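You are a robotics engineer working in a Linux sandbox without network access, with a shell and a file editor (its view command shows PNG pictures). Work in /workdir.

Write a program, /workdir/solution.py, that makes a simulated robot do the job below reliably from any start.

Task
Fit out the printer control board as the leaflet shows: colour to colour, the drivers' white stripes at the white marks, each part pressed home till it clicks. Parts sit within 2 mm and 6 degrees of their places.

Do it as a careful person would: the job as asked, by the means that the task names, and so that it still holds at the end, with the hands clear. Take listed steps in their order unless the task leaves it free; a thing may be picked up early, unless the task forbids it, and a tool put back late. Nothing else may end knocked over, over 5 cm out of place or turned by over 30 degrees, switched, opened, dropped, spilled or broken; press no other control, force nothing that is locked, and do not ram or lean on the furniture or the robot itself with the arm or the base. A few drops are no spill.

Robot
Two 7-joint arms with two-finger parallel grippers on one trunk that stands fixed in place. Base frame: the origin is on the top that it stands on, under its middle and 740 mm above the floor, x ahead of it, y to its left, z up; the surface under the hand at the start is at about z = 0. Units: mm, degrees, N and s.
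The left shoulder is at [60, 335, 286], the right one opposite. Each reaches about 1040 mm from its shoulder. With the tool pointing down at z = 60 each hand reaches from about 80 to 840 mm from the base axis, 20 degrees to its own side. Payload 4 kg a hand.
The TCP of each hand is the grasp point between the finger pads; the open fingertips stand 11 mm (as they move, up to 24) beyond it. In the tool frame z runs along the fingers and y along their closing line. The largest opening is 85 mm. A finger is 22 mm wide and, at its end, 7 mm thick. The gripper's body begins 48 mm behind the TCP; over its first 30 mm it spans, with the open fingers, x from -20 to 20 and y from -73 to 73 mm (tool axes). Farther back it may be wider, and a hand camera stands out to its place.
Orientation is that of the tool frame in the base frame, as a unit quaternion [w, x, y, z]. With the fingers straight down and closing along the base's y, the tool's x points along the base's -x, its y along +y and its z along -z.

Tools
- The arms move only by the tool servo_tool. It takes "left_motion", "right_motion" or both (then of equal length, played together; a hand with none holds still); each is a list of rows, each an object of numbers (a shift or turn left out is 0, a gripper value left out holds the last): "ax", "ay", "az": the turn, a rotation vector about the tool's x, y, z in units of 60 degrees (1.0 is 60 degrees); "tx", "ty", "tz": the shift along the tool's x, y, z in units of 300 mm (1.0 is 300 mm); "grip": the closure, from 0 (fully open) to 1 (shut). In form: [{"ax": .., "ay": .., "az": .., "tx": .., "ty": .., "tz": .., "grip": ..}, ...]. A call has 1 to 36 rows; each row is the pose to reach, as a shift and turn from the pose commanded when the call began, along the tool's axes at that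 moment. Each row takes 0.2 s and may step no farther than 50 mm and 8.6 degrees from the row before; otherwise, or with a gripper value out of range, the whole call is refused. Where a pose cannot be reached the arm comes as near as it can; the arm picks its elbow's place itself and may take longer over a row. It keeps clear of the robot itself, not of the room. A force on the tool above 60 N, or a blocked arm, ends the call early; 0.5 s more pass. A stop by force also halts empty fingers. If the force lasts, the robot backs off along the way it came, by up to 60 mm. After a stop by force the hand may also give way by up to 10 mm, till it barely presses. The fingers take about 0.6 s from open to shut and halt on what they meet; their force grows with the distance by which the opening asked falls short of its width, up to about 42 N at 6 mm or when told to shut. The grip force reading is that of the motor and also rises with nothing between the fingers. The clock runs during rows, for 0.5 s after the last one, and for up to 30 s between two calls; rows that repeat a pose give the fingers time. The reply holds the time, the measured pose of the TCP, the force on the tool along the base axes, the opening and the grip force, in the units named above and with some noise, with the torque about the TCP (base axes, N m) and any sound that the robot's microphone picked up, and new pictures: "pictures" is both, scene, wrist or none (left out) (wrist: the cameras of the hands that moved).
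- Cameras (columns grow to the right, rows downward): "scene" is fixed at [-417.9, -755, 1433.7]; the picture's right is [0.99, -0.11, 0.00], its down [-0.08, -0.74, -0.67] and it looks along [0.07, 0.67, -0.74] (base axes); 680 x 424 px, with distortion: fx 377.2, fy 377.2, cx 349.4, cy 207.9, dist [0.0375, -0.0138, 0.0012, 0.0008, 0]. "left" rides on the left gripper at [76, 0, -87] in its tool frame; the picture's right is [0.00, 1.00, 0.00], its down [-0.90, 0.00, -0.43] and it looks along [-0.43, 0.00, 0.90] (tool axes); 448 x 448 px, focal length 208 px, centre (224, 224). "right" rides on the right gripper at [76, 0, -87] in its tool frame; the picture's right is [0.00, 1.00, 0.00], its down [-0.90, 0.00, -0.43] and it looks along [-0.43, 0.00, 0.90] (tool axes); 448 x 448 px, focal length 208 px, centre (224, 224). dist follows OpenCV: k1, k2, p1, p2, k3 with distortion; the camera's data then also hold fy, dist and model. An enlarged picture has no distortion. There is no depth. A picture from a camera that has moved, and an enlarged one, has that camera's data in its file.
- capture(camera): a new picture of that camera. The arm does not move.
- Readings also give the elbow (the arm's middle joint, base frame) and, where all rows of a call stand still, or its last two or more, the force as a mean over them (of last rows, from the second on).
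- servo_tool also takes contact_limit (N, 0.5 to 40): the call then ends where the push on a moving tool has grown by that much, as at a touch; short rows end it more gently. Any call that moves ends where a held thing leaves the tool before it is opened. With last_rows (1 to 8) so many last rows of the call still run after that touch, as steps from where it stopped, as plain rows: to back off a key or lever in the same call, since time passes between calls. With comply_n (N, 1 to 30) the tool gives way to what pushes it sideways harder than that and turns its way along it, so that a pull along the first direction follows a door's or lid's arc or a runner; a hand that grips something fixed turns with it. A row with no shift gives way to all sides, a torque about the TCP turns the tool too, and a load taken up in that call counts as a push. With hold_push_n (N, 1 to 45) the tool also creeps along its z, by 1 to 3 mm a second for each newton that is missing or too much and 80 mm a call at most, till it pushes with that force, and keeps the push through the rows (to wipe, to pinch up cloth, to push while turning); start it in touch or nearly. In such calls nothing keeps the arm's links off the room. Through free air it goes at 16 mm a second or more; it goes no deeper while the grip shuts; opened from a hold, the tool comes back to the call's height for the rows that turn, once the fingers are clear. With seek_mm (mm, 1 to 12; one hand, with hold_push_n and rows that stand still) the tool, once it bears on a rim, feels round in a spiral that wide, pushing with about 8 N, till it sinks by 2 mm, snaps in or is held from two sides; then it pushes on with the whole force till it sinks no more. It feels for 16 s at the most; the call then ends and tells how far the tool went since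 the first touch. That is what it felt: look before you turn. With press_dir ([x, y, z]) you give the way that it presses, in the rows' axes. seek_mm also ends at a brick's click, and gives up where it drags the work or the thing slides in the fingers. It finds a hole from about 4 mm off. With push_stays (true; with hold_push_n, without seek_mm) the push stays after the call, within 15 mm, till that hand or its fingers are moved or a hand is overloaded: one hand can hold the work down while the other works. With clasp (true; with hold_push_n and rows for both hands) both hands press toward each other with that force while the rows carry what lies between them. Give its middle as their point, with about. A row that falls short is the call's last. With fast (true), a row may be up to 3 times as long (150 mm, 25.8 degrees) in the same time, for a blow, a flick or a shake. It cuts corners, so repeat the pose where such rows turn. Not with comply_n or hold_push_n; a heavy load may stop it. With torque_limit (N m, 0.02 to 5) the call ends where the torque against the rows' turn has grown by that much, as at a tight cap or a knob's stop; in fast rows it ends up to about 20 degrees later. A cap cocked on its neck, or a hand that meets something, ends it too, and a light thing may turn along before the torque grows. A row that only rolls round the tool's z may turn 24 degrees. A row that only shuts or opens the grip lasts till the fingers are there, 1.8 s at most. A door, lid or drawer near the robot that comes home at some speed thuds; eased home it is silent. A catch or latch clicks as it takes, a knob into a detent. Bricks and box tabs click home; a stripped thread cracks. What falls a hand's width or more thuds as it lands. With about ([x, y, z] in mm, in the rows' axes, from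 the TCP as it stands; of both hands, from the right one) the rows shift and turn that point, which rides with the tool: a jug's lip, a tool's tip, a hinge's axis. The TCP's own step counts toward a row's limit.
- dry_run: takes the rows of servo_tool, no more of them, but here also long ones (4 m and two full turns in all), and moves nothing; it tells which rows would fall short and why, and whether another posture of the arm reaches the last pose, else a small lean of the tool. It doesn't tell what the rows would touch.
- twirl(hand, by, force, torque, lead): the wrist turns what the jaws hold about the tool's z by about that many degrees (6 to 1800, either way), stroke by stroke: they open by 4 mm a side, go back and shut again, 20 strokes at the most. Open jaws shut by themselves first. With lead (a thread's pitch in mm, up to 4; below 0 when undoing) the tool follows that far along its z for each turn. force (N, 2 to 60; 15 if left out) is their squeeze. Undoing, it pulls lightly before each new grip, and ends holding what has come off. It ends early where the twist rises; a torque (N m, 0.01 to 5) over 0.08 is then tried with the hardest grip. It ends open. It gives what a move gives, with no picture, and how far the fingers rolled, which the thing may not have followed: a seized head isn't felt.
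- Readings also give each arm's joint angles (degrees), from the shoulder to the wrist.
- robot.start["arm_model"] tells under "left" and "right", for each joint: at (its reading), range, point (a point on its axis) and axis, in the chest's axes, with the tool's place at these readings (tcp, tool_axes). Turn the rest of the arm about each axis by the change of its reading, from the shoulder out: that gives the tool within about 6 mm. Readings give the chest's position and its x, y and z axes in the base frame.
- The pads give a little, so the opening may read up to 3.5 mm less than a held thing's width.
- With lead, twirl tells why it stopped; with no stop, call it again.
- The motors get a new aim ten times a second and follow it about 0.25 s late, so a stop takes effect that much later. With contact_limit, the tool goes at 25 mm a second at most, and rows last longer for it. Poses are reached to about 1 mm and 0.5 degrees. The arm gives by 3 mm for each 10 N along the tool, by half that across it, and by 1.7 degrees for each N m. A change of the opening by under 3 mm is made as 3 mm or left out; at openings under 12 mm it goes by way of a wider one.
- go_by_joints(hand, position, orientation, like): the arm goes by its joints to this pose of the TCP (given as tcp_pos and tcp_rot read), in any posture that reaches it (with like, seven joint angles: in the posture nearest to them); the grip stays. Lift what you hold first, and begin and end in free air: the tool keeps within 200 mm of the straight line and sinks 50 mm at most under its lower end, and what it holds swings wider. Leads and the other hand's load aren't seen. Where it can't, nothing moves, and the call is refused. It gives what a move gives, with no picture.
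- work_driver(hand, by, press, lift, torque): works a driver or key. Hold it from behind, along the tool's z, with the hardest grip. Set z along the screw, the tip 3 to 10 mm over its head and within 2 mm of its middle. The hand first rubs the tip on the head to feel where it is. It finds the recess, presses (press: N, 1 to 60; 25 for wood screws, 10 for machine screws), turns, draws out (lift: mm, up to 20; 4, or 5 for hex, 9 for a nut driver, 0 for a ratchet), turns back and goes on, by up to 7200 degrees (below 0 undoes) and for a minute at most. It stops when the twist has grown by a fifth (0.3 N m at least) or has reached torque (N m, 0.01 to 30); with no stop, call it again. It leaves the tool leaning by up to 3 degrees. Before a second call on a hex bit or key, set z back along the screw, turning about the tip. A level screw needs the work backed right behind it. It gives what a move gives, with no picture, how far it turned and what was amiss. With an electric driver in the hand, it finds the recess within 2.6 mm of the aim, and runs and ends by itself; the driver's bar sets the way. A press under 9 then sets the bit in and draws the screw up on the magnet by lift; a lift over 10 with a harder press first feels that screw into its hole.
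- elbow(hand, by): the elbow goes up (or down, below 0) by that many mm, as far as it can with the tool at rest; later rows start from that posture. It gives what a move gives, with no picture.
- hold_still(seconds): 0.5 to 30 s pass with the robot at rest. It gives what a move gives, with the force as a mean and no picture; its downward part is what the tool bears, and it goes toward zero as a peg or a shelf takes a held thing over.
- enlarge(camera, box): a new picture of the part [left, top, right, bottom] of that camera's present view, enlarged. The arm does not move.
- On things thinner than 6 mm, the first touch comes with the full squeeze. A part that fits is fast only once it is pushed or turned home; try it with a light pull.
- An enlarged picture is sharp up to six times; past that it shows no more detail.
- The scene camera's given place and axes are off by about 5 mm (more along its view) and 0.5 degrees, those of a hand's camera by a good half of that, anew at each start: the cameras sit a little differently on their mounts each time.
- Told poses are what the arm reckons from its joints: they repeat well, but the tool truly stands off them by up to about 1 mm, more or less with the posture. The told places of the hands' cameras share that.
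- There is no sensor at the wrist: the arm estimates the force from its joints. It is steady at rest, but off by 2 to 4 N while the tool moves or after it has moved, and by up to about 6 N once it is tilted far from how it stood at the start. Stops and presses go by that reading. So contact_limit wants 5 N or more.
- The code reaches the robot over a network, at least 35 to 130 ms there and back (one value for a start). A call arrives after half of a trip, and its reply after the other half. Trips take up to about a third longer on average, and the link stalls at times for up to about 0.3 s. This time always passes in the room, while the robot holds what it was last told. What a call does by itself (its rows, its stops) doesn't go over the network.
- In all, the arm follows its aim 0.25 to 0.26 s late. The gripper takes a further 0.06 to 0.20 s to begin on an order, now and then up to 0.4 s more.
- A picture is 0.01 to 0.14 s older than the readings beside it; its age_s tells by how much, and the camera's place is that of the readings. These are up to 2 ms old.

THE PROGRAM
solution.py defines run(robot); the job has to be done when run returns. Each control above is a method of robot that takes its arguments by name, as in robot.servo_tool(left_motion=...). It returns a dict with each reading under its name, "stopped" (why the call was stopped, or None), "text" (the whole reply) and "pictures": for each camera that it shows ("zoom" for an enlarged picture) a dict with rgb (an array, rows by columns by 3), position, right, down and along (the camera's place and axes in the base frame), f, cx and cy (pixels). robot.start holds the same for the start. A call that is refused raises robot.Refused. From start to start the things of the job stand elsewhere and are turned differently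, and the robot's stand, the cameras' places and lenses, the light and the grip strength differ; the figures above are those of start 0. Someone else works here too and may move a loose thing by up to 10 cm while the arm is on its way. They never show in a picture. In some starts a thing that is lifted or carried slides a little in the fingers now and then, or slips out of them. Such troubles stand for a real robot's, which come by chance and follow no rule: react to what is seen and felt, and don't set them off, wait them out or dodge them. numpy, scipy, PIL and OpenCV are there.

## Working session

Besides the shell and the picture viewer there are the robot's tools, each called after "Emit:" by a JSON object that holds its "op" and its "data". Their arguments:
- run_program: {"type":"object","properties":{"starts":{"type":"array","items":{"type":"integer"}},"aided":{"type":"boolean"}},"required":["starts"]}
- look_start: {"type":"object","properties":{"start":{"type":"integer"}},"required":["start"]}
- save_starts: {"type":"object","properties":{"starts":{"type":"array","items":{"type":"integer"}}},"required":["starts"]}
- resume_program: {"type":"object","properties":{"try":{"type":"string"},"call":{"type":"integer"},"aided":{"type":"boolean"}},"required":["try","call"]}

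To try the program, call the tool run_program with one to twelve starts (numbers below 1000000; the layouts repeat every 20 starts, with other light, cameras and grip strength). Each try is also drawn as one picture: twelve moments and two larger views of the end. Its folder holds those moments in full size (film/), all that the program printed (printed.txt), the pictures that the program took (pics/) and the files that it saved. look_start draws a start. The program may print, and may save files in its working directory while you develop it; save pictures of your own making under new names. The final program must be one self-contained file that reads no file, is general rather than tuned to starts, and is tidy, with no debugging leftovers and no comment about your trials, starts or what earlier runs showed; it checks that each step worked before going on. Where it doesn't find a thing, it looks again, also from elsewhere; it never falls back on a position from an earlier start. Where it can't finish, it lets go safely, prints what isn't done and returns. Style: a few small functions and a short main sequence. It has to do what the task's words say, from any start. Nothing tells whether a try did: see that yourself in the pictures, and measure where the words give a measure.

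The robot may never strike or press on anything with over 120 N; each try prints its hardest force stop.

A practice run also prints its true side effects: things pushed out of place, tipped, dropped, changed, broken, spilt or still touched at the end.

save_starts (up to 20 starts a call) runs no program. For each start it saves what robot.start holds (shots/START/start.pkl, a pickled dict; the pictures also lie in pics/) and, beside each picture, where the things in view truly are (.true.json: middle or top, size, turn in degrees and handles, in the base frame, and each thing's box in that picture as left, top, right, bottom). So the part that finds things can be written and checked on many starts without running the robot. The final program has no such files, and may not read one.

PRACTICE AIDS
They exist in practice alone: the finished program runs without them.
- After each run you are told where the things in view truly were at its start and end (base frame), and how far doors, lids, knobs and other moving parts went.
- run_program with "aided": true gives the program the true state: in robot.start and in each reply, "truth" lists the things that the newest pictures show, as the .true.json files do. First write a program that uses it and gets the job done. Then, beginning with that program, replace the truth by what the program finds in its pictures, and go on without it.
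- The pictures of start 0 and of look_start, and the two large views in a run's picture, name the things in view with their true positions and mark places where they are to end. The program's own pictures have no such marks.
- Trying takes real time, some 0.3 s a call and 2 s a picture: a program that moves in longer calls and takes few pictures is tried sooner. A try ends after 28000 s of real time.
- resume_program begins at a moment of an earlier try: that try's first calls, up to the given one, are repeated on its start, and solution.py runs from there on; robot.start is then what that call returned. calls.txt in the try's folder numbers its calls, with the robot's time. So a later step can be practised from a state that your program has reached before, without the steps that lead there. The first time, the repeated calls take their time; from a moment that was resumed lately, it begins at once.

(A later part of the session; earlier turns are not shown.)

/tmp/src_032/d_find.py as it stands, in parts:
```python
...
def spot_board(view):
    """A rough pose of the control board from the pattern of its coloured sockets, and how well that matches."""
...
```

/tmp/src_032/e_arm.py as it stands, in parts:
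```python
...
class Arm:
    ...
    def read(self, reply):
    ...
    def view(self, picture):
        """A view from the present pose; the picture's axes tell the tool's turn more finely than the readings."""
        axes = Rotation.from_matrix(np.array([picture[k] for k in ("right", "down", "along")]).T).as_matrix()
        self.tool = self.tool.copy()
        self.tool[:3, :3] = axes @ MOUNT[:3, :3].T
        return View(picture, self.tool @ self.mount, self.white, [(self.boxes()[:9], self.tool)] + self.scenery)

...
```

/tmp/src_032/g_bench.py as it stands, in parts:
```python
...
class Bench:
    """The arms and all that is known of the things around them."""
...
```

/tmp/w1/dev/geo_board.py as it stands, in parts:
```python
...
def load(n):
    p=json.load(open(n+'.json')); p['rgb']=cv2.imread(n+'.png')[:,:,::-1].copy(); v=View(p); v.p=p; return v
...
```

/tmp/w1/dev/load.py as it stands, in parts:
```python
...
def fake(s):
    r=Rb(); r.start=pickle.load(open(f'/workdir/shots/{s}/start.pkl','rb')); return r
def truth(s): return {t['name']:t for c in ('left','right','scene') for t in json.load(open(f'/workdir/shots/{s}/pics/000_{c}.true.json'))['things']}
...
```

```bash
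cd /workdir; cat src/c_vision.py; cat dev/load.py; cat dev/ed.py; cat dev/dbg.py; ls runs | tail -30
```

```text
# ---------------------------------------------------------------- pictures

# hue range and least saturation, once the table is made grey
COLOURS = {"red": (-18, 9, 0.25), "orange": (10, 27, 0.58), "wood": (22, 42, 0.25), "yellow": (41, 66, 0.35),
           "green": (78, 150, 0.2), "teal": (161, 195, 0.28), "blue": (200, 238, 0.25), "purple": (246, 300, 0.2)}


def table_white(rgb):
    """The colour of the grey table: the commonest pale colour in a wide picture."""
    pixels = cv2.blur(np.asarray(rgb, np.float32), (5, 5))[::3, ::3].reshape(-1, 3)
    pixels = pixels[(pixels.min(1) > 50) & (pixels.min(1) > 0.65 * pixels.max(1))]
    tint = pixels / pixels.mean(1, keepdims=True)
    white = np.median(tint, axis=0)
    for width in (0.08, 0.04, 0.03):
        white = np.average(tint, axis=0, weights=np.exp(-((tint - white) ** 2).sum(1) / width ** 2) + 1e-9)
    return white


def hidden(points, eye, boxes, slack=0.1):
    """Which points do the boxes hide from the eye (all in the boxes' frame)?"""
    ray = eye - points
    ray = np.where(np.abs(ray) < 1e-6, 1e-6, ray)[:, None]
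    a, b = (boxes[:, 0] + slack - points[:, None]) / ray, (boxes[:, 1] - slack - points[:, None]) / ray
    near, far = np.minimum(a, b).max(2), np.maximum(a, b).min(2)
    return ((near < far) & (far > 0) & (near < 1)).any(1)


class View:
    """A picture with its camera's pose T; the screens (hand, leaflet) and the blockers are bodies in the way."""

    def __init__(self, picture, T, white, screens):
        self.rgb, self.T, self.white = np.asarray(picture["rgb"]), T, white
        self.screens, self.blockers = screens, []
        self.f, self.c = picture["f"], np.array([picture["cx"], picture["cy"]]) - 0.5

    @property
    @functools.lru_cache(maxsize=6)
    def soft(self):
        return cv2.GaussianBlur(self.rgb.astype(np.float32), (0, 0), 0.8)

    def project(self, points):
        p = (points - self.T[:3, 3]) @ self.T[:3, :3]
        return self.c + self.f * p[..., :2] / np.maximum(p[..., 2:], 1)

    def ray(self, uv):
        return unit(np.insert((np.asarray(uv) - self.c) / self.f, 2, 1, axis=-1) @ self.T[:3, :3].T)

    def on_plane(self, uv, z):
        ray = self.ray(uv)
        return self.T[:3, 3] + ray * (z - self.T[2, 3]) / np.minimum(ray[..., 2:], -0.05)

    def pixel_size(self, point):
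        return (point - self.T[:3, 3]) @ self.T[:3, 2] / self.f

    def inside(self, uv, margin=0):
        return ((uv >= margin) & (uv <= np.array(self.rgb.shape[1::-1]) - 1 - margin)).all(-1)

    def shows(self, points):
        return self.inside(self.project(points), 4) & self.unhidden(points, self.screens + self.blockers, 0.1)

    def unhidden(self, points, bodies, slack):
        return ~np.any([hidden(apply(inv(B), points), apply(inv(B), self.T[:3, 3]), boxes, slack) for boxes, B in bodies], axis=0)

    def mask(self, colour):
        """From 0 to 1, how surely each pixel has this colour."""
        low, high, saturation = COLOURS[colour]
        hue, sat, value = cv2.split(cv2.cvtColor(self.soft / self.white.astype(np.float32), cv2.COLOR_RGB2HSV))
        within = (high - low) / 2 - np.abs(wrap(hue - (low + high) / 2))
        strength = sat * value - (24 if colour == "wood" else 12)
        return np.clip(np.minimum.reduce([within / 4, (sat - saturation) / 0.12, strength / 6]) + 0.5, 0, 1)

    def clear(self):
        """1 where no screen is in the way."""
        v, u = np.mgrid[4:self.rgb.shape[0]:8, 4:self.rgb.shape[1]:8]
        free = self.unhidden(self.on_plane(np.c_[u.ravel(), v.ravel()], 0), self.screens, -4)
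        return cv2.resize(free.reshape(u.shape).astype(np.float32), self.rgb.shape[1::-1], interpolation=cv2.INTER_NEAREST)

    def ridges(self):
        """The pixels that lie on edges, and their weights."""
        gx, gy = (cv2.Sobel(self.soft, -1, *d) / 4 for d in ((1, 0), (0, 1)))
        v, u = np.nonzero(cv2.Canny((4 * gx).astype(np.int16), (4 * gy).astype(np.int16), 12, 24, L2gradient=True))
        return np.c_[u, v], np.clip((np.hypot(gx[v, u], gy[v, u]).max(1) - 3) / 8, 0, 1)

    def from_above(self, image, centre, half, step, z):
        """The image laid on the level z: rows run along the base's x, columns along its y."""
        x, y = np.mgrid[-half:half:step, -half:half:step]
        return sample(image, self.project(np.stack([x + centre[0], y + centre[1], 0 * x + z], -1)), cv2.BORDER_CONSTANT)

    def outline(self, shape, T):
        """The edge points of a shape that show in this view: body points, pixels, normals in the picture."""
        eye = apply(inv(T), self.T[:3, 3])
        core, tangent, n1, n2, radius = np.split(shape.edges, [3, 6, 9, 12], axis=1)
        ray = unit(eye - core)
        f1, f2 = (ray * n1).sum(1), (ray * n2).sum(1)
        side = unit(np.cross(ray, tangent))
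        side *= np.sign((side * (n1 + n2)).sum(1))[:, None]
        points = core + radius * np.where((np.minimum(f1, f2) > 0)[:, None], unit(n1 + n2), side)
        keep = np.flatnonzero((np.maximum(f1, f2) > 0.05) & self.shows(apply(T, points)))
        keep = keep[~hidden((core + radius * (n1 + n2))[keep], eye, shape.boxes)]
        uv = self.project(apply(T, points[keep]))
        along = self.project(apply(T, points[keep] + 0.1 * tangent[keep])) - uv
        return points[keep], uv, unit(along)[:, ::-1] * [1, -1]

    def find_edges(self, uv, normal, reach):
        """For each edge point, how far along its normal the picture has an edge, and a weight."""
        if not len(uv):
            return np.zeros(0), np.zeros(0)
        s = np.arange(-2 * reach - 3, 2 * reach + 4) / 2
        line = uv[:, None] + s[:, None] * normal[:, None]
        along = normal[:, None, ::-1] * [1.2, -1.2]
        colour = sum(sample(self.soft, line + k * along) for k in (-1, 0, 1)) / 3
        step, s = np.linalg.norm(colour[:, 2:] - colour[:, :-2], axis=2), s[2:-2]
        peak = (step[:, 1:-1] >= step[:, :-2]) & (step[:, 1:-1] >= step[:, 2:])
        k = np.argmax(peak * np.sqrt(step[:, 1:-1]) * np.exp(-0.5 * (s / reach) ** 2), axis=1)
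        a, b, c = (step[np.arange(len(k)), k + d] for d in range(3))
        offset = s[k] + np.clip(0.25 * (a - c) / np.minimum(a - 2 * b + c, -1e-3), -0.25, 0.25)
        return offset, peak.any(1) * np.clip((b - 2) / 6, 0, 1)

    def paint(self, shape, T, origin=0, scale=1, size=None, colour=True):
        """Where a shape would show this colour (True: a part's own; "any": any at all)."""
        canvas = np.zeros(size or self.rgb.shape[:2], np.uint8)
        eye = apply(inv(T), self.T[:3, 3])
        layers = [(np.abs(eye[2] - ring[:, 2].mean()) if normal is None else -1, i) for i, (ring, normal, _) in enumerate(shape.skins)
                  if normal is None or (eye - ring[0]) @ normal > 0]
        for _, i in sorted(layers, reverse=True):
            ring, _, paint = shape.skins[i]
            uv = np.round((self.project(apply(T, ring)) - origin) * scale * 16).astype(np.int32)
            cv2.fillConvexPoly(canvas, cv2.convexHull(uv), int(colour in ("any", paint)), cv2.LINE_8, 4)
        return canvas


def sample(image, uv, border=cv2.BORDER_REPLICATE):
    uv = uv.astype(np.float32)
    return cv2.remap(image, uv[..., 0], uv[..., 1], cv2.INTER_LINEAR, borderMode=border)


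def nudged(T, x, pivot, axes=np.eye(3)):
    """The pose T, shifted by x[:3] and turned by x[3:] about the pivot, along the given axes."""
    return pose(pivot + axes @ x[:3], axes @ x[3:]) @ pose(-pivot) @ T


def fit(shape, T, views, spread, prior=None, axes=np.eye(3), reaches=(5, 3, 2, 2)):
    """Refine a pose by the shape's edges; spread tells how far it may lie from the prior (3 shifts, 3 turns)."""
    prior = T if prior is None else prior
    middle = shape.edges[:, :3].mean(0)
    pivot = apply(prior, middle)
    x = np.r_[axes.T @ (apply(T, middle) - pivot), axes.T @ turn_of(T @ inv(prior))]
    for reach in reaches:
        found = []
        for view in views:
            points, uv, normal = view.outline(shape, nudged(prior, x, pivot, axes))
            offset, weight = view.find_edges(uv, normal, reach)
            found.append((view, points, uv + offset[:, None] * normal, normal, weight))

        def misses(x):
            T = nudged(prior, x, pivot, axes)
            return np.concatenate([((view.project(apply(T, p)) - uv) * n).sum(1) for view, p, uv, n, _ in found])

        slope = np.stack([misses(x + 0.01 * e) - misses(x) for e in np.eye(6)], 1) / 0.01
        stiffness = np.diag(4 / np.square(spread, dtype=float))
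        for _ in range(4):
            miss = misses(x)
            weight = np.concatenate([f[4] for f in found]) / (1 + (miss / (0.3 * reach)) ** 2) ** 2
            x = x - np.linalg.solve(slope.T * weight @ slope + stiffness, slope.T @ (weight * miss) + stiffness @ x)
    return nudged(prior, x, pivot, axes)


def edge_match(shape, T, views):
    """The share of the shape's visible edge points that lie on edges of the pictures."""
    hits = []
    for view in views:
        offset, weight = view.find_edges(*view.outline(shape, T)[1:], 3)
        hits.append(weight * np.exp(-0.5 * (offset / 0.8) ** 2))
    hits = np.concatenate(hits)
    return hits.sum() / (len(hits) + 5)


def edges_explained(shape, T, views):
    """The share of the pictures' edges within the shape's outline that the shape accounts for."""
    hits = total = 0
    for view in views:
        uv, weight = view.ridges
        within = cv2.dilate(view.paint(shape, T, colour="any"), np.ones((5, 5)))[uv[:, 1], uv[:, 0]] * view.clear[uv[:, 1], uv[:, 0]]
        _, at, normal = view.outline(shape, T)
        if len(at):
            distance, nearest = KDTree(at).query(uv[within > 0])
            off = np.abs(((uv[within > 0] - at[nearest]) * normal[nearest]).sum(1))
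            hits += weight[within > 0] @ ((off < 1.8) & (distance < 2 + shape.spacing / view.pixel_size(T[:3, 3])))
        total += weight @ within
    return hits / (total + 5)


def search(shape, T, view, span, turns=(0,), axis=UP, depths=(0,)):
    """The pose whose edges match best: within span mm across the view, among the turns about the axis and the depths."""
    visible = view.outline(shape, T)[0]
    if not len(visible):
        return T
    pivot = apply(T, visible.mean(0))
    size = view.pixel_size(pivot)
    gx, gy = (cv2.Sobel(view.soft, -1, *d) / 4 for d in ((1, 0), (0, 1)))
    pad = int(span / size) + 2
    maps = (np.linalg.norm(gx * np.cos(a) + gy * np.sin(a), axis=2) for a in np.arange(12, dtype=np.float32) * np.pi / 12)
    maps = [cv2.GaussianBlur(np.pad(np.sqrt(np.minimum(m, 50)), pad + 1), (0, 0), 0.8) for m in maps]
    stride, best = 1 + pad // 25, (0, T)
    for turn, depth in itertools.product(turns, depths):
        tried = nudged(T, np.r_[depth * unit(pivot - view.T[:3, 3]), axis * turn], pivot)
        _, uv, normal = view.outline(shape, tried)
        every = slice(None, None, 1 + len(uv) // 500)
        ways = np.round(np.arctan2(normal[every, 1], normal[every, 0]) * 12 / np.pi).astype(int) % 12
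        score = sum(maps[way][v + 1:v + 2 * pad + 2:stride, u + 1:u + 2 * pad + 2:stride]
                    for way, (u, v) in zip(ways, np.round(uv[every]).astype(int))) / (len(ways) + 5)
        if np.max(score) > best[0]:
            _, value, _, peak = cv2.minMaxLoc(score)
            best = (value, shifted(tried, view.T[:3, :2] @ (np.array(peak) * stride - pad) * size))
    return best[1]
import glob as _g
for _f in sorted(_g.glob('/workdir/src/[a-z]_*.py')): exec(compile(open(_f).read(),_f,'exec'))
import pickle,json,time,sys,glob
np.set_printoptions(precision=2,suppress=True,linewidth=170)
class Rb: pass
def fake(s):
    r=Rb(); r.start=pickle.load(open(f'/workdir/shots/{s}/start.pkl','rb')); return r
def truth(s): return {t['name']:t for c in ('left','right','scene') for t in json.load(open(f'/workdir/shots/{s}/pics/000_{c}.true.json'))['things']}
def overlay(v,*things,scale=2):
    im=cv2.resize(np.ascontiguousarray(v.rgb[:,:,::-1]),None,fx=scale,fy=scale,interpolation=cv2.INTER_CUBIC)
    for (s,T),c in zip(things,[(255,0,255),(0,255,255),(255,255,0)]*9):
        for u in v.outline(s,T)[1]: cv2.circle(im,tuple(np.round(((u+.5)*scale-.5)*16).astype(int)),16,c,-1,cv2.LINE_AA,4)
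    return im
def old(name,X=np.eye(4)):
    p=json.load(open(name+'.json')); p['rgb']=cv2.imread(name+'.png')[:,:,::-1]
    t=np.array(p['tool']); t[:3,:3]=Rotation.from_matrix(np.array([p[k] for k in('right','down','along')]).T).as_matrix()@MOUNT[:3,:3].T
    v=View(p,t@MOUNT@X,np.ones(3),[(hand_boxes(p['width'])[:9],t)]); v.tool=t; return v
def pk(name,white=np.ones(3)):
    d=pickle.load(open(name,'rb')); v=View(dict(rgb=d['rgb'],f=d['f'],cx=d['c'][0]+.5,cy=d['c'][1]+.5),d['T'],d.get('white',white),d.get('screens') or d['blockers'][:1]); v.things=d['things']; v.extra=d.get('extra'); return v
def mkview(d):
    return View(dict(rgb=d['rgb'],f=d['f'],cx=d['c'][0]+.5,cy=d['c'][1]+.5),d['T'],d['white'],d.get('screens') or d['blockers'][:1])
def load_state(f,s=None):
    d=pickle.load(open(f,'rb')); s=int(f.split('_start')[1].split('/')[0])%20
    b=Bench(fake(s)); b.board=d['board']; b.trays=[(TRAYS[i],T) for i,T in d['trays']]; b.scenery+=d['scenery']
    for p in b.parts: p.T=d['parts'][p.name]
    b.P={p.name:p for p in b.parts}; b.d=d
    if 'stations' in d: b.stations=[[mkview(v) for v in s] for s in d['stations']]
    return b
def sub(p,*pairs):
    p='/workdir/src/'+p if '/' not in p else p
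    s=open(p).read()
    for a,b in pairs:
        assert a in s,(p,a)
        s=s.replace(a,b)
    open(p,'w').write(s)
def cut(p,a,b,new):
    p='/workdir/src/'+p if '/' not in p else p
    s=open(p).read(); i=s.index(a); j=s.index(b,i) if b else len(s); open(p,'w').write(s[:i]+new+s[j:])


import json, pickle, time, builtins
np.set_printoptions(precision=2,suppress=True,linewidth=170)
_log=open('log.txt','w')
def log(*a): builtins.print(*a,file=_log,flush=True)
_n=[0]
def save(name,v,*things):
    _n[0]+=1; name=f'{_n[0]:03d}_'+name.replace(' ','_')
    pickle.dump(dict(v.__dict__,soft=None,hsv=None,clear=None,ridges=None,extra=LAST.pop('extra',None),things=[T for s,T in things]),open(name+'.pkl','wb'))
    im=cv2.resize(np.ascontiguousarray(v.rgb[:,:,::-1]),None,fx=2,fy=2,interpolation=cv2.INTER_CUBIC)
    for (s,T),c in zip(things,[(255,0,255),(0,255,255),(255,255,0)]*9):
        for u in v.outline(s,T)[1]: cv2.circle(im,tuple(np.round((u*2+.5)*16).astype(int)),18,c,-1,cv2.LINE_AA,4)
    cv2.imwrite(name+'.jpg',im); return name
_play=Arm.play
def play(self,poses,opening=None,**o):
    ok=_play(self,poses,opening,**o)
    if not ok and not o: log('PLAY FAILED',self.side,station(poses[-1]),station(self.tool),self.joints,self.force)
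    return ok
Arm.play=play
_sw=Arm.swing
def sw(self,*a):
    j=self.joints; ok=_sw(self,*a); log('  swing',self.side,np.array(a).round(),ok,j.round()); return ok
Arm.swing=sw
_rd=Arm.read; ELB={}; LAST={}
def rd(self,reply):
    _rd(self,reply); ELB.setdefault(self.side,[]).append(np.r_[self.elbow,self.joints,self.tool[:3,3]]); LAST['t']=reply['t']
    if reply.get('stopped') and 'as much as was asked' not in str(reply['stopped']): log('    STOPPED',reply['stopped'],'t',reply['t'])
    if reply.get('heard'): log('    HEARD',reply['heard'],'t',reply['t'])
Arm.read=rd
def elbows():
    for k,v in ELB.items(): log('elbow',k,np.min(v,0)[:10].round(),np.max(v,0)[:10].round())
def _sb(self,*a): Exception.__init__(self,*a); log('SETBACK',*a,'t',LAST['t'])
Setback.__init__=_sb
def state(bench): return dict(board=bench.board,trays=[(TRAYS.index(s),T) for s,T in bench.trays],scenery=bench.scenery,parts={p.name:p.T for p in bench.parts},mounts=[a.mount for a in bench.arms],sags=[0,0])
_id=identify
def identify(bench,looks):
    miss=bench.missing(); t=time.process_time()
    _n[0]+=1; pickle.dump(dict(state(bench),looks=[(c,[[dict(v.__dict__,soft=None,hsv=None,clear=None,ridges=None) for v in s] for s in st]) for c,st in looks]),open(f'{_n[0]:03d}_look.pkl','wb'))
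    _id(bench,looks)
    log('identify',_n[0],[(c.round(),[len(s) for s in st]) for c,st in looks],'%.0fs'%(time.process_time()-t),'missing',[p.name for p in bench.missing()])
    for p in miss:
        if p.T is not None: log('    found',p.name,p.centre().round(1),'up',p.T[2,:3],'yaw %.0f'%np.degrees(np.arctan2(p.T[1,0],p.T[0,0])))
_rec=recognise
def recognise(part,point,*a):
    r=_rec(part,point,*a)
    if r[0]>.45: log('      try',part.name,point.round(),'%.2f'%r[0])
    return r
_sib=sight_board
def sight_board(b,a,*k): r=_sib(b,a,*k); log('  sight',a.side,'%.2f'%r[1],station(b.board@DOWN)[:4]); return r
029_start1014
029_start1015
029_start1016
029_start1017
029_start1018
029_start1019
030_start1011
030_start1016
030_start81
030_start82
030_start83
030_start87
031_start83
031_start87
031_start88
031_start89
031_start90
031_start94
031_start96
031_start97
032_start1000
032_start1001
032_start1002
032_start1003
032_start1004
032_start1005
032_start1006
032_start1007
032_start1008
032_start1009
```

```bash
cd /workdir; cat src/b_shapes.py; cat src/f_grasp.py
```

```text
# ---------------------------------------------------------------- shapes of the things

UP = np.array([0, 0, 1.0])


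class Shape:
    """A body as boxes, with points along the edges that a camera can see of it."""

    def __init__(self, spacing=0.8):
        self.spacing = spacing
        self.boxes = np.zeros((0, 2, 3))
        self.edges = np.zeros((0, 13))  # point, tangent, the two faces' normals, rounding
        self.skins = []  # corners, normal (of a flat patch), whether it has the part's colour

    def line(self, a, b, n1, n2, radius=0.0):
        length = np.linalg.norm(b - a)
        count = int(np.clip(round(length / self.spacing) - 1, 1, 40))
        s = (np.arange(count)[:, None] + 1) / (count + 1)
        rest = np.r_[(b - a) / length, n1, n2, radius]
        self.edges = np.vstack([self.edges, np.c_[a + s * (b - a), np.tile(rest, (count, 1))]])

    def box(self, x, y, z, size, coloured=False, radius=0.0, edges="all"):
        """A box with its middle at x, y, from z upward; edges: 'all', 'upper', 'top' or None."""
        half = np.array(size, float) / 2
        mid = np.array([x, y, z + half[2]])
        self.boxes = np.concatenate([self.boxes, [[mid - half, mid + half]]])
        if coloured is not None:
            self.skins.append((corners(self.boxes[-1:]), None, coloured))
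        E = np.eye(3)
        for (i, j, k), sj, sk in itertools.product(((0, 1, 2), (1, 2, 0), (2, 0, 1)), (-1, 1), (-1, 1)):
            n1, n2 = sj * E[j], sk * E[k]
            if edges and (n1 + n2)[2] >= {"all": -1, "upper": 0, "top": 1}[edges]:
                at = mid + (n1 + n2) * (half - radius)
                self.line(at - E[i] * (half - radius), at + E[i] * (half - radius), n1, n2, radius)

    def patch(self, mid, size, normal=UP, coloured=False):
        """A rectangle of another colour on a face."""
        mid, normal = np.array(mid, float), np.array(normal, float)
        u, v = (np.eye(3)[i] * size[k] / 2 for k, i in enumerate(np.flatnonzero(normal == 0)))
        ring = [mid - u - v, mid + u - v, mid + u + v, mid - u + v]
        self.skins.append((np.array(ring), normal, coloured))
        for a, b in zip(ring, ring[1:] + ring[:1]):
            self.line(a, b, normal, normal)

    def circle(self, x, y, z, r):
        """A disc of another colour on a top face."""
        a = np.linspace(0, 2 * np.pi, int(2 * np.pi * r / self.spacing), endpoint=False)
        out, up = np.c_[np.cos(a), np.sin(a), 0 * a], np.tile(UP, (len(a), 1))
        self.skins.append((out * r + [x, y, z], UP, False))
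        self.edges = np.vstack([self.edges, np.c_[out * r + [x, y, z], np.cross(up, out), up, up, 0 * a]])


def corners(boxes):
    return boxes[:, list(itertools.product((0, 1), repeat=3)), np.arange(3)].reshape(-1, 3)


def driver_shape(colour):
    s = Shape()
    for x in (-6.35, 6.35):
        s.box(x, 0, 6, (2.54, 20.32, 2.5))
        for i in range(8):
            s.box(x, (i - 3.5) * 2.54, 0, (0.8, 0.8, 6), coloured=None)
    s.box(0, 0, 8.5, (15.24, 20.32, 1.6), True, 0.1)
    s.patch((0, 8.45, 10.12), (14.6, 3))
    s.patch((0, -2, 10.12), (8.1, 8.1), coloured=colour == "yellow")  # the gold pad
    return s


def heatsink_shape():
    s = Shape(1.0)
    s.box(0, 0, 0, (13, 13, 2), None)
    for x, y in itertools.product((-5.5, -1.83, 1.83, 5.5), repeat=2):
        s.box(x, y, 2, (2, 2, 10), None, edges="upper" if max(abs(x), abs(y)) > 5 else "top")
    s.skins.append((corners(np.array([[(-6.3, -6.3, 0), (6.3, 6.3, 11.5)]])), None, True))
    return s


def fuse_shape():
    s = Shape(0.6)
    for y in (-4.65, 4.65):
        s.box(0, y, 0, (0.8, 5.2, 6.5))
    s.box(0, 0, 6.5, (5, 19, 12.5), True, 0.5)
    return s


def block_shape(poles):
    s = Shape()
    s.box(0, 0, 0, (5.08 * poles, 7, 8.5), True, 0.6)
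    s.box(0, 0, 8, (5.08 * poles, 13, 12), True, 0.4)
    for x in (np.arange(poles) - (poles - 1) / 2) * 5.08:
        s.circle(x, 0, 20.2, 1.9)
        s.patch((x, -6.7, 14), (3.2, 4), (0, -1, 0))
    return s


def radio_shape():
    s = Shape()
    s.box(0, 0, 0, (10, 3, 6.5), edges=None)
    s.box(0, 0, 6.5, (12, 6, 2.5), edges=None)
    s.box(0, 0, 9, (18, 24, 1.6), True, 0.2)
    s.box(0, 0, 10.6, (15, 16, 3.2), False, 0.3, "upper")
    return s


def fan_shape():
    s = Shape(1.5)
    s.box(0, 0, 0, (88, 44, 12), True)
    for side in (-1, 1):
        s.patch((side * 22, 0, 12.02), (39, 39))
        s.patch((side * 22, 0, -0.02), (39, 39), -UP)
        s.box(side * 53, 0, 0, (18, 14, 5), True, edges="top")
        s.box(side * 70, 0, 0, (12.5, 12.5, 7.9), None, edges=None)
        s.circle(side * 70, 0, 8, 8.7)
        ring = s.skins.pop()[0]
        s.skins.append((np.vstack([ring, ring * [1, 1, 0]]), None, True))
        s.circle(side * 70, 0, 8.02, 3.9)
    return s


PCB, RIM, HOLDER = 14.6, 23.05, 16.5
DRIVER_PLACES = {"red": -42, "green": -14, "blue": 14, "yellow": 42}
SOCKETS = [(colour, x + d, 28, (4.7, 22.9), (2.7, 20.9)) for colour, x in DRIVER_PLACES.items() for d in (-6.35, 6.35)] + [
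    ("green", -64, -30, (25, 11.7), (22.5, 9.15)), ("orange", -28, -30, (19.9, 11.7), (17.4, 9.15)),
    ("red", 4, -30, (6.9, 20.7), (3.1, 16.9)), ("blue", 30, -30, (6.9, 20.7), (3.1, 16.9)),
    (None, 64, -30, (14.3, 7.3), (12.1, 5.1))]


def board_shape():
    s = Shape(2.0)
    s.box(0, 0, 0, (220, 150, 8), None, edges=None)
    s.box(0, 0, 8, (170, 110, PCB - 8), None, edges="top")
    for colour, x, y, outer, mouth in SOCKETS:
        s.box(x, y, PCB, (*outer, RIM - PCB), colour, edges="upper")
        s.patch((x, y, RIM), mouth, coloured=colour)
    for x in DRIVER_PLACES.values():
        s.patch((x, 43.5, PCB), (16.1, 3.1))
        s.box(x, 7, PCB, (5, 5, 6.3), None, edges=None)
        s.circle(x, 7, 21, 2.65)
    for side in (-1, 1):
        s.box(side * 70, 28, PCB, (13, 13, 25.8), None, edges=None)
        s.box(side * 70, 28, 40.6, (6.5, 6.5, 9.9), None, edges=None)
        s.circle(side * 70, 28, 40.55, 6.6)
        s.circle(side * 70, 28, 50.55, 2.5)
        s.circle(side * 80, 50, 16.5, 2.5)
        s.circle(side * 80, -50, 16.5, 2.5)
    s.box(-72, -4, PCB, (12, 12, 6.9), None, edges="upper")
    s.box(79, -4, PCB, (12, 9, 3.25), None, edges="top")
    s.box(0, -7, PCB, (14, 14, 1.3), None, edges="top")
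    return s


def tray_shape(holders, slotted=False):
    """A wooden parts board with its black holders."""
    s = Shape(2.0)
    s.box(0, 0, 0, (170, 220, 8))
    for x, y, size in holders:
        s.box(x, y, 8, (*size, HOLDER - 8))
        if slotted:
            s.patch((x, y, HOLDER), np.subtract(size, 3.8))
    return s


BOARD = board_shape()
FUSE_HOLDERS = [(60, -70), (20, -70)]
TRAYS = [tray_shape([(x, y, (8, 17)) for x in (-40, 40) for y in (-75, -25)]),
         tray_shape([(x, y, (8.1, 22)) for x, y in FUSE_HOLDERS]
                    + [(-45, -75, (27.5, 14.2)), (-45, -20, (22.4, 14.2)), (40, -18, (17.2, 10.2))], True)]
SIDES = [(0, 0, 0), (180, 0, 0), (90, 0, 0), (-90, 0, 0), (0, 90, 0), (0, -90, 0)]


class Part:
    """A part: its shape, its seat on the board, and where it is believed to be."""

    def __init__(self, colour, kind, shape, seat, travel, body, axes, turns, rests, tipping=()):
        self.name, self.colour, self.kind, self.shape = f"{colour} {kind}", colour, kind, shape
        self.seat = pose(seat)
        self.travel = travel  # from the mouth of its socket to home
        self.body = np.array([(-body[0] / 2, -body[1] / 2, body[2]), (body[0] / 2, body[1] / 2, body[3])])  # where it is gripped
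        self.axes = axes  # along which the fingers may close on it, the better first
        self.turns = [pose(turn=(0, 0, a)) for a in range(0, 360, 360 // turns)]  # turns that leave it the same
        self.rests = [pose(turn=turn) for turn in rests]  # the ways it can lie
        self.layings = self.rests[kind == "fuse":] + [pose(turn=turn) for turn in tipping]  # the ways it can be laid down
        half_turn = pose(turn=(180, 0, 0) if kind == "fuse" else (0, 0, 180))
        self.twin = pose(self.body.mean(0)) @ half_turn @ pose(-self.body.mean(0))  # the turn in which it looks most alike
        points = corners(shape.boxes)
        self.middle = (points.min(0) + points.max(0)) / 2
        self.radius = np.linalg.norm(points - self.middle, axis=1).max()
        self.top = points[:, 2].max()
        self.T, self.last_seen = None, None  # its pose while it lies loose; where to look for it first
        self.inserted = self.done = False
        self.proud = 0  # how high it stands over home
        self.presses = self.stuck = self.vain_searches = 0  # how often it was pressed, could not be taken, could not be found
        self.doubtful = False  # it may lie askew, so it is to be laid down and looked at afresh
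        self.failures = []  # arms and tool poses with which it could not be handled

    def centre(self):
        return apply(self.T, self.middle)

    def lose(self, near):
        self.T, self.last_seen, self.inserted, self.doubtful = None, np.r_[near[:2], 12], False, False

    def unseat(self, T):
        self.T, self.inserted, self.doubtful = T, False, True

    def failures_like(self, arm, T):
        """How often this arm has failed at the part with the tool turned about as in these poses."""
        return sum((other is arm) * ((P[:3, :3] * T[..., :3, :3]).sum((-1, -2)) > 2.8) for other, P in self.failures)


def leaflet_parts():
    """The parts in the order of the leaflet's steps."""
    drivers = [Part(c, "driver", driver_shape(c), (x, 28, RIM - 6), 6, (15.24, 20.32, 6, 10.1), (1, 0), 1, SIDES)
               for c, x in DRIVER_PLACES.items()]
    heatsinks = [Part(c, "heatsink", heatsink_shape(), (x, 27, RIM + 4.1), 0, (13, 13, 0, 12), (1, 0), 4, SIDES[:3])
                 for c, x in DRIVER_PLACES.items()]
    fuses = [Part(c, "fuse", fuse_shape(), (x, -30, RIM - 6.5), 6.5, (5, 19, 6.5, 19), (1, 0), 2, SIDES[:3] + SIDES[4:5])
             for c, x in (("red", 4), ("blue", 30))]
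    blocks = [Part(c, "terminal block", block_shape(poles), (x, -30, RIM - 8), 8, (5.08 * poles, 13, 8, 20), (0, 1), 1, SIDES)
              for c, x, poles in (("green", -64, 4), ("orange", -28, 3))]
    radio = Part("purple", "radio module", radio_shape(), (64, -30, RIM - 6.5), 6.5, (18, 24, 9, 10.6), (1, 0), 2,
                 SIDES[:2] + [(41, 0, 0), (0, 66, 0)], [(78, 0, 0), (0, 78, 0)])
    fan = Part("teal", "fan bridge", fan_shape(), (0, 28, 40.6), 10, (88, 44, 0, 12), (1,), 2, SIDES[:1])
    return drivers + heatsinks + fuses + blocks + [radio, fan]



# ---------------------------------------------------------------- choosing a grasp

# the ways in which a hand can face a part: the part's axis along which it closes, and the tool's turn in the part's frame
AXES, FACINGS = map(np.array, zip(*[(axis, pose(turn=np.eye(3)[axis] * angle) @ tool_pose((0, 0, 0), flip + 90 * (axis == 0)))
                                    for axis, angle, flip in itertools.product((0, 1), range(0, 360, 5), (0, 180))]))


class Grasp:
    """How an arm holds a part (G: the tool in the part's frame) from a start pose to a goal: its seat, or a place to rest."""

    def __init__(self, arm, part, facing, start, goal, final, bodies):
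        """Choose where the pads lie on the part, so that they hold much of it and touch nothing else."""
        self.arm, self.part, self.facing, self.start, self.goal, self.final = arm, part, facing, start, goal, final
        self.axis, R = AXES[facing], FACINGS[facing]
        self.width = np.ptp(part.body[:, self.axis])
        self.spare = max(0, part.travel - 3.5) * final  # the fingers may have to let go so much too early
        spots, worth = pad_spots(part, facing)

        def gaps(T, margin):
            return clearance(hand_sweep(self.width, self.width + 2 * margin), T @ R, bodies, spots @ T[:3, :3].T)

        options, near_goal = [], gaps(shifted(goal, self.spare * UP), 2.5)
        worth = worth + 0.15 * ((gaps(goal, 2.5) if self.spare else near_goal) > 0.4)
        for margin, price in ((5, 0), (2, 0.15)):
            at_start = gaps(start, margin)
            total = worth - price + 0.04 * (np.minimum(at_start, 2.5) + np.minimum(near_goal, 2.5))
            total[np.minimum(at_start, near_goal) < 0.2] = -np.inf
            options.append((total.max(), np.argmax(total), margin, at_start[np.argmax(total)]))
        total, k, margin, room = max(options)
        self.G, self.opening, self.touch = shifted(R, spots[k]), self.width + 2 * margin, room < 1
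        self.cost = 3 * (1.35 - total)


@functools.lru_cache(maxsize=300)
def pad_spots(part, facing):
    """Places of the TCP in the part's frame, and from 0 to 1 how well the pads hold the part from each."""
    axis, R = AXES[facing], FACINGS[facing][:3, :3]
    beyond = max(0, 4.1 - np.ptp(part.body[:, 2])) * UP  # the pads are to reach past a thin body
    middle, size = part.body.mean(0) + np.sign(R[2, 2].round(3)) * beyond / 2, np.ptp(part.body, axis=0) + beyond
    face = np.insert(np.mgrid[-11:12:2, -11:12:2].reshape(2, -1).T / 24, axis, 0, axis=1) * size
    x, _, z = (face @ R).T
    pad_end, area = tip_length(size[axis]) - 1.5, size.prod() / size[axis]
    u, v = np.mgrid[-14:14.1:1, pad_end - z.min() - 15:pad_end - z.min():0.4].reshape(2, -1)
    held = area * (np.clip(11 - np.abs(x + u[:, None]), 0, 1) * np.clip(pad_end + 0.3 - z - v[:, None], 0, 1)).mean(1)
    worth = np.sqrt(np.minimum(held / min(area, 120), 1)) - 0.012 * np.abs(u) - (held < 8)
    return (middle - np.c_[u, 0 * u, v] @ R.T)[held > 3.5], worth[held > 3.5]


def hand_sweep(width, opening):
    """The room that the hand takes between two openings, with a margin round all but the fingers."""
    a, b = hand_boxes(width), hand_boxes(opening)
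    boxes = np.stack([np.minimum(a[:, 0], b[:, 0]), np.maximum(a[:, 1], b[:, 1])], 1)
    boxes[4:] += [[-3], [3]]
    return boxes


def camera_slant(T):
    """How far from straight down the hand's camera looks at the fingertips."""
    return np.degrees(np.arccos(np.clip(-T[..., 2, :3] @ unit((0, 0, 22) - MOUNT[:3, 3]), -1, 1)))


def grasp_options(arms, part, start, goals, purpose, floor=0):
    """(least cost, effort, arm, facing, goal, final) for all ways that suit the arms, the most promising first."""
    options, tools = [], shifted(FACINGS, part.body.mean(0)) @ pose((0, 0, -20))
    for arm in arms:
        effort = arm.awkwardness(start @ tools) + np.where(np.isin(AXES, part.axes), 0.4 * (AXES != part.axes[0]), np.inf)
        effort += part.failures_like(arm, start @ tools) + 0.2 * arm.parked + 5 * (purpose == "holder")
        for goal in goals:
            both = effort + arm.awkwardness(goal @ tools) + (purpose != "rest") * (np.maximum(0, camera_slant(goal @ tools) - 36) / 25) ** 2
            options += [((both + floor)[k], both[k], arm, k, goal, purpose == "seat") for k in np.flatnonzero(both + floor < np.inf)]
    return sorted(options, key=lambda option: option[0])


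def ways_on(bench, part, start, floor=0):
    """The options from this pose to the seat and, dearer, into a holder that sets the part upright."""
    holders = [T for T in bench.holders(part) if start[2, 2] < 0.9
               and clearance(part.shape.boxes, shifted(T, (part.travel + 2) * UP), bench.bodies(part))[0] > 1]
    options = grasp_options(bench.arms, part, start, bench.seats(part), "seat", floor)
    return sorted(options + grasp_options(bench.arms, part, start, holders, "holder", floor), key=lambda option: option[0])


def best_grasp(options, part, start, bodies, limit=np.inf):
    """The cheapest grasp that costs less than the limit, or None."""
    best = None
    for least, effort, arm, facing, goal, final in options:
        if least >= limit:
            break
        grasp = Grasp(arm, part, facing, start, goal, final, bodies)
        grasp.cost += effort
        if grasp.cost < limit:
            best, limit = grasp, grasp.cost
    return best


def least_costs(part, T, bodies):
    """For each facing, what a grasp costs at the least for the part's lying there."""
    usable = (lean_of(T @ FACINGS) < 63) & np.isin(AXES, part.axes)
    return np.array([Grasp(None, part, k, T, T, False, bodies).cost - 0.1 if usable[k] else np.inf for k in range(len(AXES))])


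def room_at(bodies, points, floor):
    """How far each point lies from all that stands higher than the floor."""
    gaps = []
    for boxes, T in bodies:
        tall, local = boxes[apply(T, corners(boxes))[:, 2].reshape(-1, 8).max(1) > floor], apply(inv(T), points)[:, None]
        gaps.append(np.linalg.norm(local - np.clip(local, tall[:, 0], tall[:, 1]), axis=2))
    return np.hstack(gaps).min(1)


def free_spots(bench, part):
    """On each tray, two places that lie far from all else."""
    spots = []
    for _, T in bench.trays:
        grid = apply(T, [(x, y, 8) for x in range(-65, 66, 10) for y in range(-90, 91, 10)])
        room = room_at(bench.bodies(part) + bench.barred, grid, 9)
        for _ in range(2):
            spots.append(grid[np.argmax(np.minimum(room, 45) - 0.05 * np.linalg.norm(grid - T[:3, 3], axis=1))])
            room[np.linalg.norm(grid - spots[-1], axis=1) < 80] = 0
    return spots


def resting_places(bench, part):
    """Poses in which the part would lie free on a tray, firm or about to settle, each with its least costs."""
    bodies, spots = bench.bodies(part), free_spots(bench, part)
    for rest in part.layings:
        lying = rest @ pose(-part.middle)
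        lying = shifted(lying, -apply(lying, corners(part.shape.boxes))[:, 2].min() * UP)
        floor = least_costs(part, lying, [TABLE])
        for spot, yaw in itertools.product(spots, range(0, 360, 30)):
            if clearance(part.shape.boxes, pose(spot + 3 * UP, (0, 0, yaw)) @ lying, bodies)[0] > 2.5:
                yield pose(spot, (0, 0, yaw)) @ lying, floor


def plan(bench, part):
    """The best grasp, if any: straight to the seat, or else to a resting place from which the part is easier to fit."""
    bodies = bench.bodies(part)
    best = best_grasp(ways_on(bench, part, part.T), part, part.T, bodies)
    limit = best.cost - 1.5 if best and not part.doubtful else np.inf
    if limit < 2:
        return best
    here, legs = least_costs(part, part.T, bodies), []
    for T, floor in resting_places(bench, part):
        there, onward = grasp_options(bench.arms, part, part.T, [T], "rest", np.maximum(here, floor)), ways_on(bench, part, T, floor)
        unsolved = 13 - 2 * T[2, 2] + 2 * bench.chance.random()  # chance varies the places that are tried
        legs += [(there, onward, onward[0][0] if onward else unsolved, unsolved, T)] if there else []
    for there, onward, least, unsolved, T in sorted(legs, key=lambda leg: leg[0][0][0] + leg[2])[:40]:
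        first = best_grasp(there, part, part.T, bodies, limit - least)
        second = first and best_grasp(onward, part, T, bodies, limit - first.cost)
        if first and first.cost + (second.cost if second else unsolved) < limit:
            best, limit = first, first.cost + (second.cost if second else unsolved)
    return best


def fingertip_poses(point):
    """Tool poses, upright or leaning, that set the lowest of the shut fingertips on this point."""
    for yaw, lean in itertools.product(range(0, 360, 30), (0, -15, 15, -30, 30)):
        yield tool_pose(point, yaw, (0, lean, 0)) @ pose((11 * np.sign(lean), 0, -tip_length(0)))


def presses(bench, part):
    """(arm, tool pose in the board's frame) for pressing on the part in its seat, the handiest first."""
    def effort(option):
        arm, T = option[0], bench.board @ option[1]
        cramped = clearance(hand_boxes(0), T, bench.bodies(part))[0] < 1.5
        return arm.awkwardness(T) + part.failures_like(arm, T) + arm.parked + lean_of(T) / 8 + gap(T, arm.tool)[1] / 200 + 9 * cramped

    return sorted(itertools.product(bench.arms, fingertip_poses(apply(part.seat, part.top * UP))), key=effort)


def drags(bench, part):
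    """(arm, tool pose on top of the part, shift) for straight, free ways to more room, the best first."""
    bodies, heights = bench.bodies(part), apply(part.T, corners(part.shape.boxes))[:, 2]
    middle, options = apply(part.T, part.body.mean(0)), []
    hands = [(arm.awkwardness(T), arm, T) for arm in bench.arms for T in fingertip_poses((*middle[:2], heights.max()))]
    for heading in range(0, 360, 15):
        ahead = apply(pose(turn=(0, 0, heading)), (1, 0, 0))
        steps = np.arange(4, 73, 4)[:, None] * ahead
        free = clearance(part.shape.boxes, shifted(part.T, UP), bodies, steps) > 0
        borne = clearance(np.zeros((1, 2, 3)), pose((*middle[:2], heights.min() - 2)), bodies, steps + 12 * ahead) < 0
        room = np.minimum(room_at(bodies, middle + steps, heights.min() + 1), 35) * np.cumprod(free & borne)
        k = np.argmax(room)
        price = min(least_costs(part, shifted(part.T, steps[k]), bodies).min(), 6) + k / 30 - room[k] / 8
        options += [(price + effort + offset / 6, arm, shifted(T, offset * ahead), steps[:k + 1])
                    for effort, arm, T in hands for offset in (0, 3, 6) if room[k] and effort < np.inf]
    for _, arm, T, steps in sorted(options, key=lambda option: option[0])[:2000]:
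        if arm.strain(shifted(T, steps[-1])) < 1 and clearance(hand_boxes(0), T, bodies, np.vstack([0 * UP, steps])).min() > 1:
            yield arm, T, steps[-1]
```

```bash
cd /workdir; cat > dev/t_spot2.py <<'EOF'
exec(open('/workdir/dev/load.py').read())
for s in list(range(20))+[1003,1004,1009]+list(range(2000,2020)):
    b=Bench(fake(s)); tr=truth(s)
    name=[k for k in tr if 'control' in k or 'printer' in k][0]
    p=np.array(tr[name].get('middle',tr[name].get('top')))
    out=[]
    for a in b.arms:
        v=a.view(a.lens); sc,B=spot_board(v)
        out.append('%s %.2f err %4.0f'%(a.side,sc,np.linalg.norm((B[:3,3]-p)[:2]) if B is not None else -1))
    bh=sum(arm.home[:3, 3] for arm in b.arms) * [0.4, 0.4, 0]
    print(s,p.round(),'bh',bh.round(),'d %.0f'%np.linalg.norm((bh-p)[:2]),out)
EOF
timeout 500 python3 dev/t_spot2.py
```

```text
Traceback (most recent call last):
  File "/workdir/dev/t_spot2.py", line 9, in <module>
    out.append('%s %.2f err %4.0f'%(a.side,sc,np.linalg.norm((B[:3,3]-p)[:2]) if B is not None else -1))
                                                              ~~~~~~~^~
TypeError: unsupported operand type(s) for -: 'float' and 'NoneType'
```

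```bash
cd /workdir; python3 - <<'EOF'
exec(open('/workdir/dev/load.py').read())
tr=truth(0)
for k,v in tr.items(): print(k,{a:b for a,b in v.items() if a!='name'}); 
EOF
```

```text
printer control board {'centre': [289.0, -72.0, 25.0], 'size': [220.0, 150.0, 51.0], 'yaw': -89.0, 'tilt': 0, 'foot_top_z': [0.0, 51.0], 'box': [473, 281, 532, 335]}
red stepper driver {'centre': [233.0, 198.0, 13.0], 'size': [15.0, 20.0, 10.0], 'yaw': -89.0, 'tilt': 0, 'foot_top_z': [8.0, 18.0]}
green stepper driver {'centre': [235.0, 118.0, 13.0], 'size': [15.0, 20.0, 10.0], 'yaw': -89.0, 'tilt': 0, 'foot_top_z': [8.0, 18.0]}
blue stepper driver {'centre': [283.0, 199.0, 13.0], 'size': [15.0, 20.0, 10.0], 'yaw': -89.0, 'tilt': 0, 'foot_top_z': [8.0, 18.0]}
yellow stepper driver {'centre': [285.0, 119.0, 13.0], 'size': [15.0, 20.0, 10.0], 'yaw': -89.0, 'tilt': 0, 'foot_top_z': [8.0, 18.0]}
red heat sink {'centre': [326.0, 234.0, 14.0], 'size': [13.0, 13.0, 12.0], 'yaw': 29.0, 'tilt': 0, 'foot_top_z': [8.0, 20.0]}
green heat sink {'centre': [340.0, 107.0, 14.0], 'size': [13.0, 13.0, 12.0], 'yaw': 40.0, 'tilt': 0, 'foot_top_z': [8.0, 20.0]}
blue heat sink {'centre': [403.0, 154.0, 14.0], 'size': [13.0, 13.0, 12.0], 'yaw': -173.0, 'tilt': 0, 'foot_top_z': [8.0, 20.0]}
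yellow heat sink {'centre': [388.0, 122.0, 14.0], 'size': [13.0, 13.0, 12.0], 'yaw': -89.0, 'tilt': 0, 'foot_top_z': [8.0, 20.0]}
red fuse {'centre': [275.0, -304.0, 11.0], 'size': [5.0, 19.0, 19.0], 'yaw': -28.0, 'tilt': 90, 'foot_top_z': [8.0, 13.0]}
blue fuse {'centre': [236.0, -335.0, 11.0], 'size': [5.0, 19.0, 19.0], 'yaw': -109.0, 'tilt': 90, 'foot_top_z': [8.0, 13.0], 'box': [513, 373, 519, 378]}
green terminal block {'centre': [270.0, -229.0, 15.0], 'size': [20.0, 13.0, 20.0], 'yaw': -47.0, 'tilt': 90, 'foot_top_z': [8.0, 21.0], 'box': [509, 340, 517, 348]}
orange terminal block {'centre': [303.0, -211.0, 15.0], 'size': [15.0, 13.0, 20.0], 'yaw': 80.0, 'tilt': 90, 'foot_top_z': [8.0, 21.0], 'box': [516, 336, 524, 341]}
radio module {'centre': [305.0, -363.0, 15.0], 'size': [18.0, 24.0, 14.0], 'yaw': -108.0, 'tilt': 0, 'foot_top_z': [8.0, 22.0], 'box': [535, 377, 542, 384]}
fan bridge {'centre': [368.0, -295.0, 14.0], 'size': [158.0, 44.0, 12.0], 'yaw': -90.0, 'tilt': 0, 'foot_top_z': [8.0, 20.0], 'box': [534, 338, 558, 382]}
fuse parts board {'centre': [308.0, -295.0, 8.0], 'size': [170.0, 220.0, 16.0], 'yaw': -90.0, 'tilt': 0, 'foot_top_z': [0.0, 16.0], 'box': [503, 336, 570, 391]}
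```

```bash
cd /workdir; sed -i "s/tr\[name\].get('middle',tr\[name\].get('top'))/tr[name]['centre']/" dev/t_spot2.py; timeout 550 python3 dev/t_spot2.py
```

```text
0 [289. -72.  25.] bh [359. -72.   0.] d 70 ['left 1.00 err    4', 'right 0.92 err    1']
1 [ 302. -173.   25.] bh [ 307. -207.    0.] d 34 ['left 0.94 err    3', 'right 0.92 err    5']
2 [ 323. -173.   25.] bh [ 312. -190.    0.] d 20 ['left 0.98 err    2', 'right 1.00 err    0']
3 [ 264. -210.   25.] bh [ 320. -265.    0.] d 78 ['left 0.95 err    4', 'right 0.18 err  138']
4 [291. -93.  25.] bh [359. -89.   0.] d 68 ['left 0.97 err    9', 'right 1.00 err    3']
5 [291.  34.  25.] bh [341.  39.   0.] d 50 ['left 0.96 err    7', 'right 1.00 err    7']
6 [295.  30.  25.] bh [366.  65.   0.] d 80 ['left 0.78 err    4', 'right 0.93 err    6']
7 [ 284. -281.   25.] bh [ 356. -220.    0.] d 94 ['left 1.00 err    7', 'right 1.00 err    2']
8 [276.  33.  25.] bh [369.  50.   0.] d 94 ['left 0.63 err    8', 'right 0.98 err    6']
9 [324.  48.  25.] bh [366.  92.   0.] d 61 ['left 0.80 err    6', 'right 0.83 err    5']
10 [285.  36.  25.] bh [342.   7.   0.] d 64 ['left 0.93 err    3', 'right 1.00 err    1']
11 [270.  36.  25.] bh [352.  78.   0.] d 92 ['left 0.60 err    3', 'right 0.96 err    5']
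12 [276.  16.  25.] bh [370. 101.   0.] d 127 ['left 0.12 err  391', 'right 0.77 err    5']
13 [376. 244.  25.] bh [314. 200.   0.] d 76 ['left 1.00 err    4', 'right 1.00 err    4']
14 [ 290. -143.   25.] bh [ 407. -217.    0.] d 139 ['left 0.30 err    3', 'right 0.16 err  169']
15 [ 277. -276.   25.] bh [ 316. -207.    0.] d 79 ['left 1.00 err    7', 'right 1.00 err    1']
16 [ 284. -274.   25.] bh [ 321. -193.    0.] d 89 ['left 0.88 err    4', 'right 0.99 err    4']
17 [291.  34.  25.] bh [357.  93.   0.] d 88 ['left 1.00 err    7', 'right 0.97 err    1']
18 [ 278. -216.   25.] bh [ 321. -277.    0.] d 75 ['left 0.99 err    2', 'right 0.23 err  167']
19 [ 277. -168.   25.] bh [ 337. -220.    0.] d 79 ['left 0.80 err    6', 'right 0.17 err  190']
1003 [ 264. -210.   25.] bh [ 390. -271.    0.] d 140 ['left 0.30 err  527', 'right 0.24 err  132']
1004 [291. -93.  25.] bh [ 448. -135.    0.] d 162 ['left 0.32 err  545', 'right 0.07 err  279']
1009 [324.  48.  25.] bh [368.  92.   0.] d 62 ['left 0.41 err    9', 'right 1.00 err    3']
2000 [289. -72.  25.] bh [365. -91.   0.] d 78 ['left 1.00 err    5', 'right 0.68 err    8']
2001 [ 302. -173.   25.] bh [ 309. -203.    0.] d 31 ['left 0.94 err    2', 'right 1.00 err    4']
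2002 [ 323. -173.   25.] bh [ 319. -203.    0.] d 30 ['left 0.71 err    3', 'right 0.85 err    9']
2003 [ 264. -210.   25.] bh [ 360. -247.    0.] d 103 ['left 0.43 err  582', 'right 0.94 err    9']
2004 [291. -93.  25.] bh [403. -88.   0.] d 112 ['left 0.42 err    8', 'right 1.00 err    3']
2005 [291.  34.  25.] bh [383.  63.   0.] d 96 ['left 0.38 err    6', 'right 1.00 err    1']
2006 [295.  30.  25.] bh [327.  65.   0.] d 47 ['left 1.00 err    3', 'right 0.91 err    6']
2007 [ 284. -281.   25.] bh [ 318. -268.    0.] d 37 ['left 1.00 err    3', 'right 0.70 err    7']
2008 [276.  33.  25.] bh [329.  56.   0.] d 58 ['left 1.00 err    2', 'right 1.00 err    6']
2009 [324.  48.  25.] bh [417. 115.   0.] d 114 ['left 0.17 err   44', 'right 0.66 err    8']
2010 [285.  36.  25.] bh [343.  19.   0.] d 61 ['left 0.97 err    2', 'right 1.00 err    1']
2011 [270.  36.  25.] bh [293.  97.   0.] d 65 ['left 1.00 err    1', 'right 0.56 err    6']
2012 [276.  16.  25.] bh [352.  94.   0.] d 109 ['left 0.12 err  248', 'right 0.67 err    4']
2013 [376. 245.  25.] bh [353. 226.   0.] d 30 ['left 0.87 err    5', 'right 1.00 err    3']
2014 [ 290. -143.   25.] bh [ 390. -186.    0.] d 109 ['left 0.35 err  501', 'right 0.17 err  193']
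2015 [ 277. -276.   25.] bh [ 347. -284.    0.] d 70 ['left 1.00 err    6', 'right 0.23 err  166']
2016 [ 284. -274.   25.] bh [ 395. -225.    0.] d 122 ['left 0.32 err  496', 'right 0.86 err    5']
2017 [291.  34.  25.] bh [335.  51.   0.] d 47 ['left 1.00 err    2', 'right 0.96 err    5']
2018 [ 278. -216.   25.] bh [ 380. -205.    0.] d 102 ['left 0.32 err  449', 'right 1.00 err    4']
2019 [ 277. -168.   25.] bh [ 295. -201.    0.] d 38 ['left 0.79 err    2', 'right 1.00 err    5']
```

```bash
cd /workdir; cat runs/0[23]*_start*/log.txt 2>/dev/null | grep "sight" | awk '{print $3}' | sort -n | awk '{a[NR]=$1} END{print NR; for(i=1;i<=25;i++) printf "%s ",a[i]; print ""; print a[int(NR*0.05)],a[int(NR*0.1)],a[int(NR/2)],a[NR]}'; grep -l "sight .* 0\.[0-4]" runs/0[23]*_start*/log.txt | head -20
```

```text
898
0.06 0.12 0.13 0.19 0.41 0.45 0.45 0.47 0.49 0.50 0.52 0.54 0.57 0.58 0.58 0.60 0.61 0.62 0.62 0.62 0.62 0.62 0.62 0.63 0.63 
0.65 0.67 0.76 0.85
runs/022_start16/log.txt
runs/023_start15/log.txt
runs/023_start33/log.txt
runs/025_start35/log.txt
runs/028_start60/log.txt
runs/028_start61/log.txt
runs/028_start67/log.txt
```

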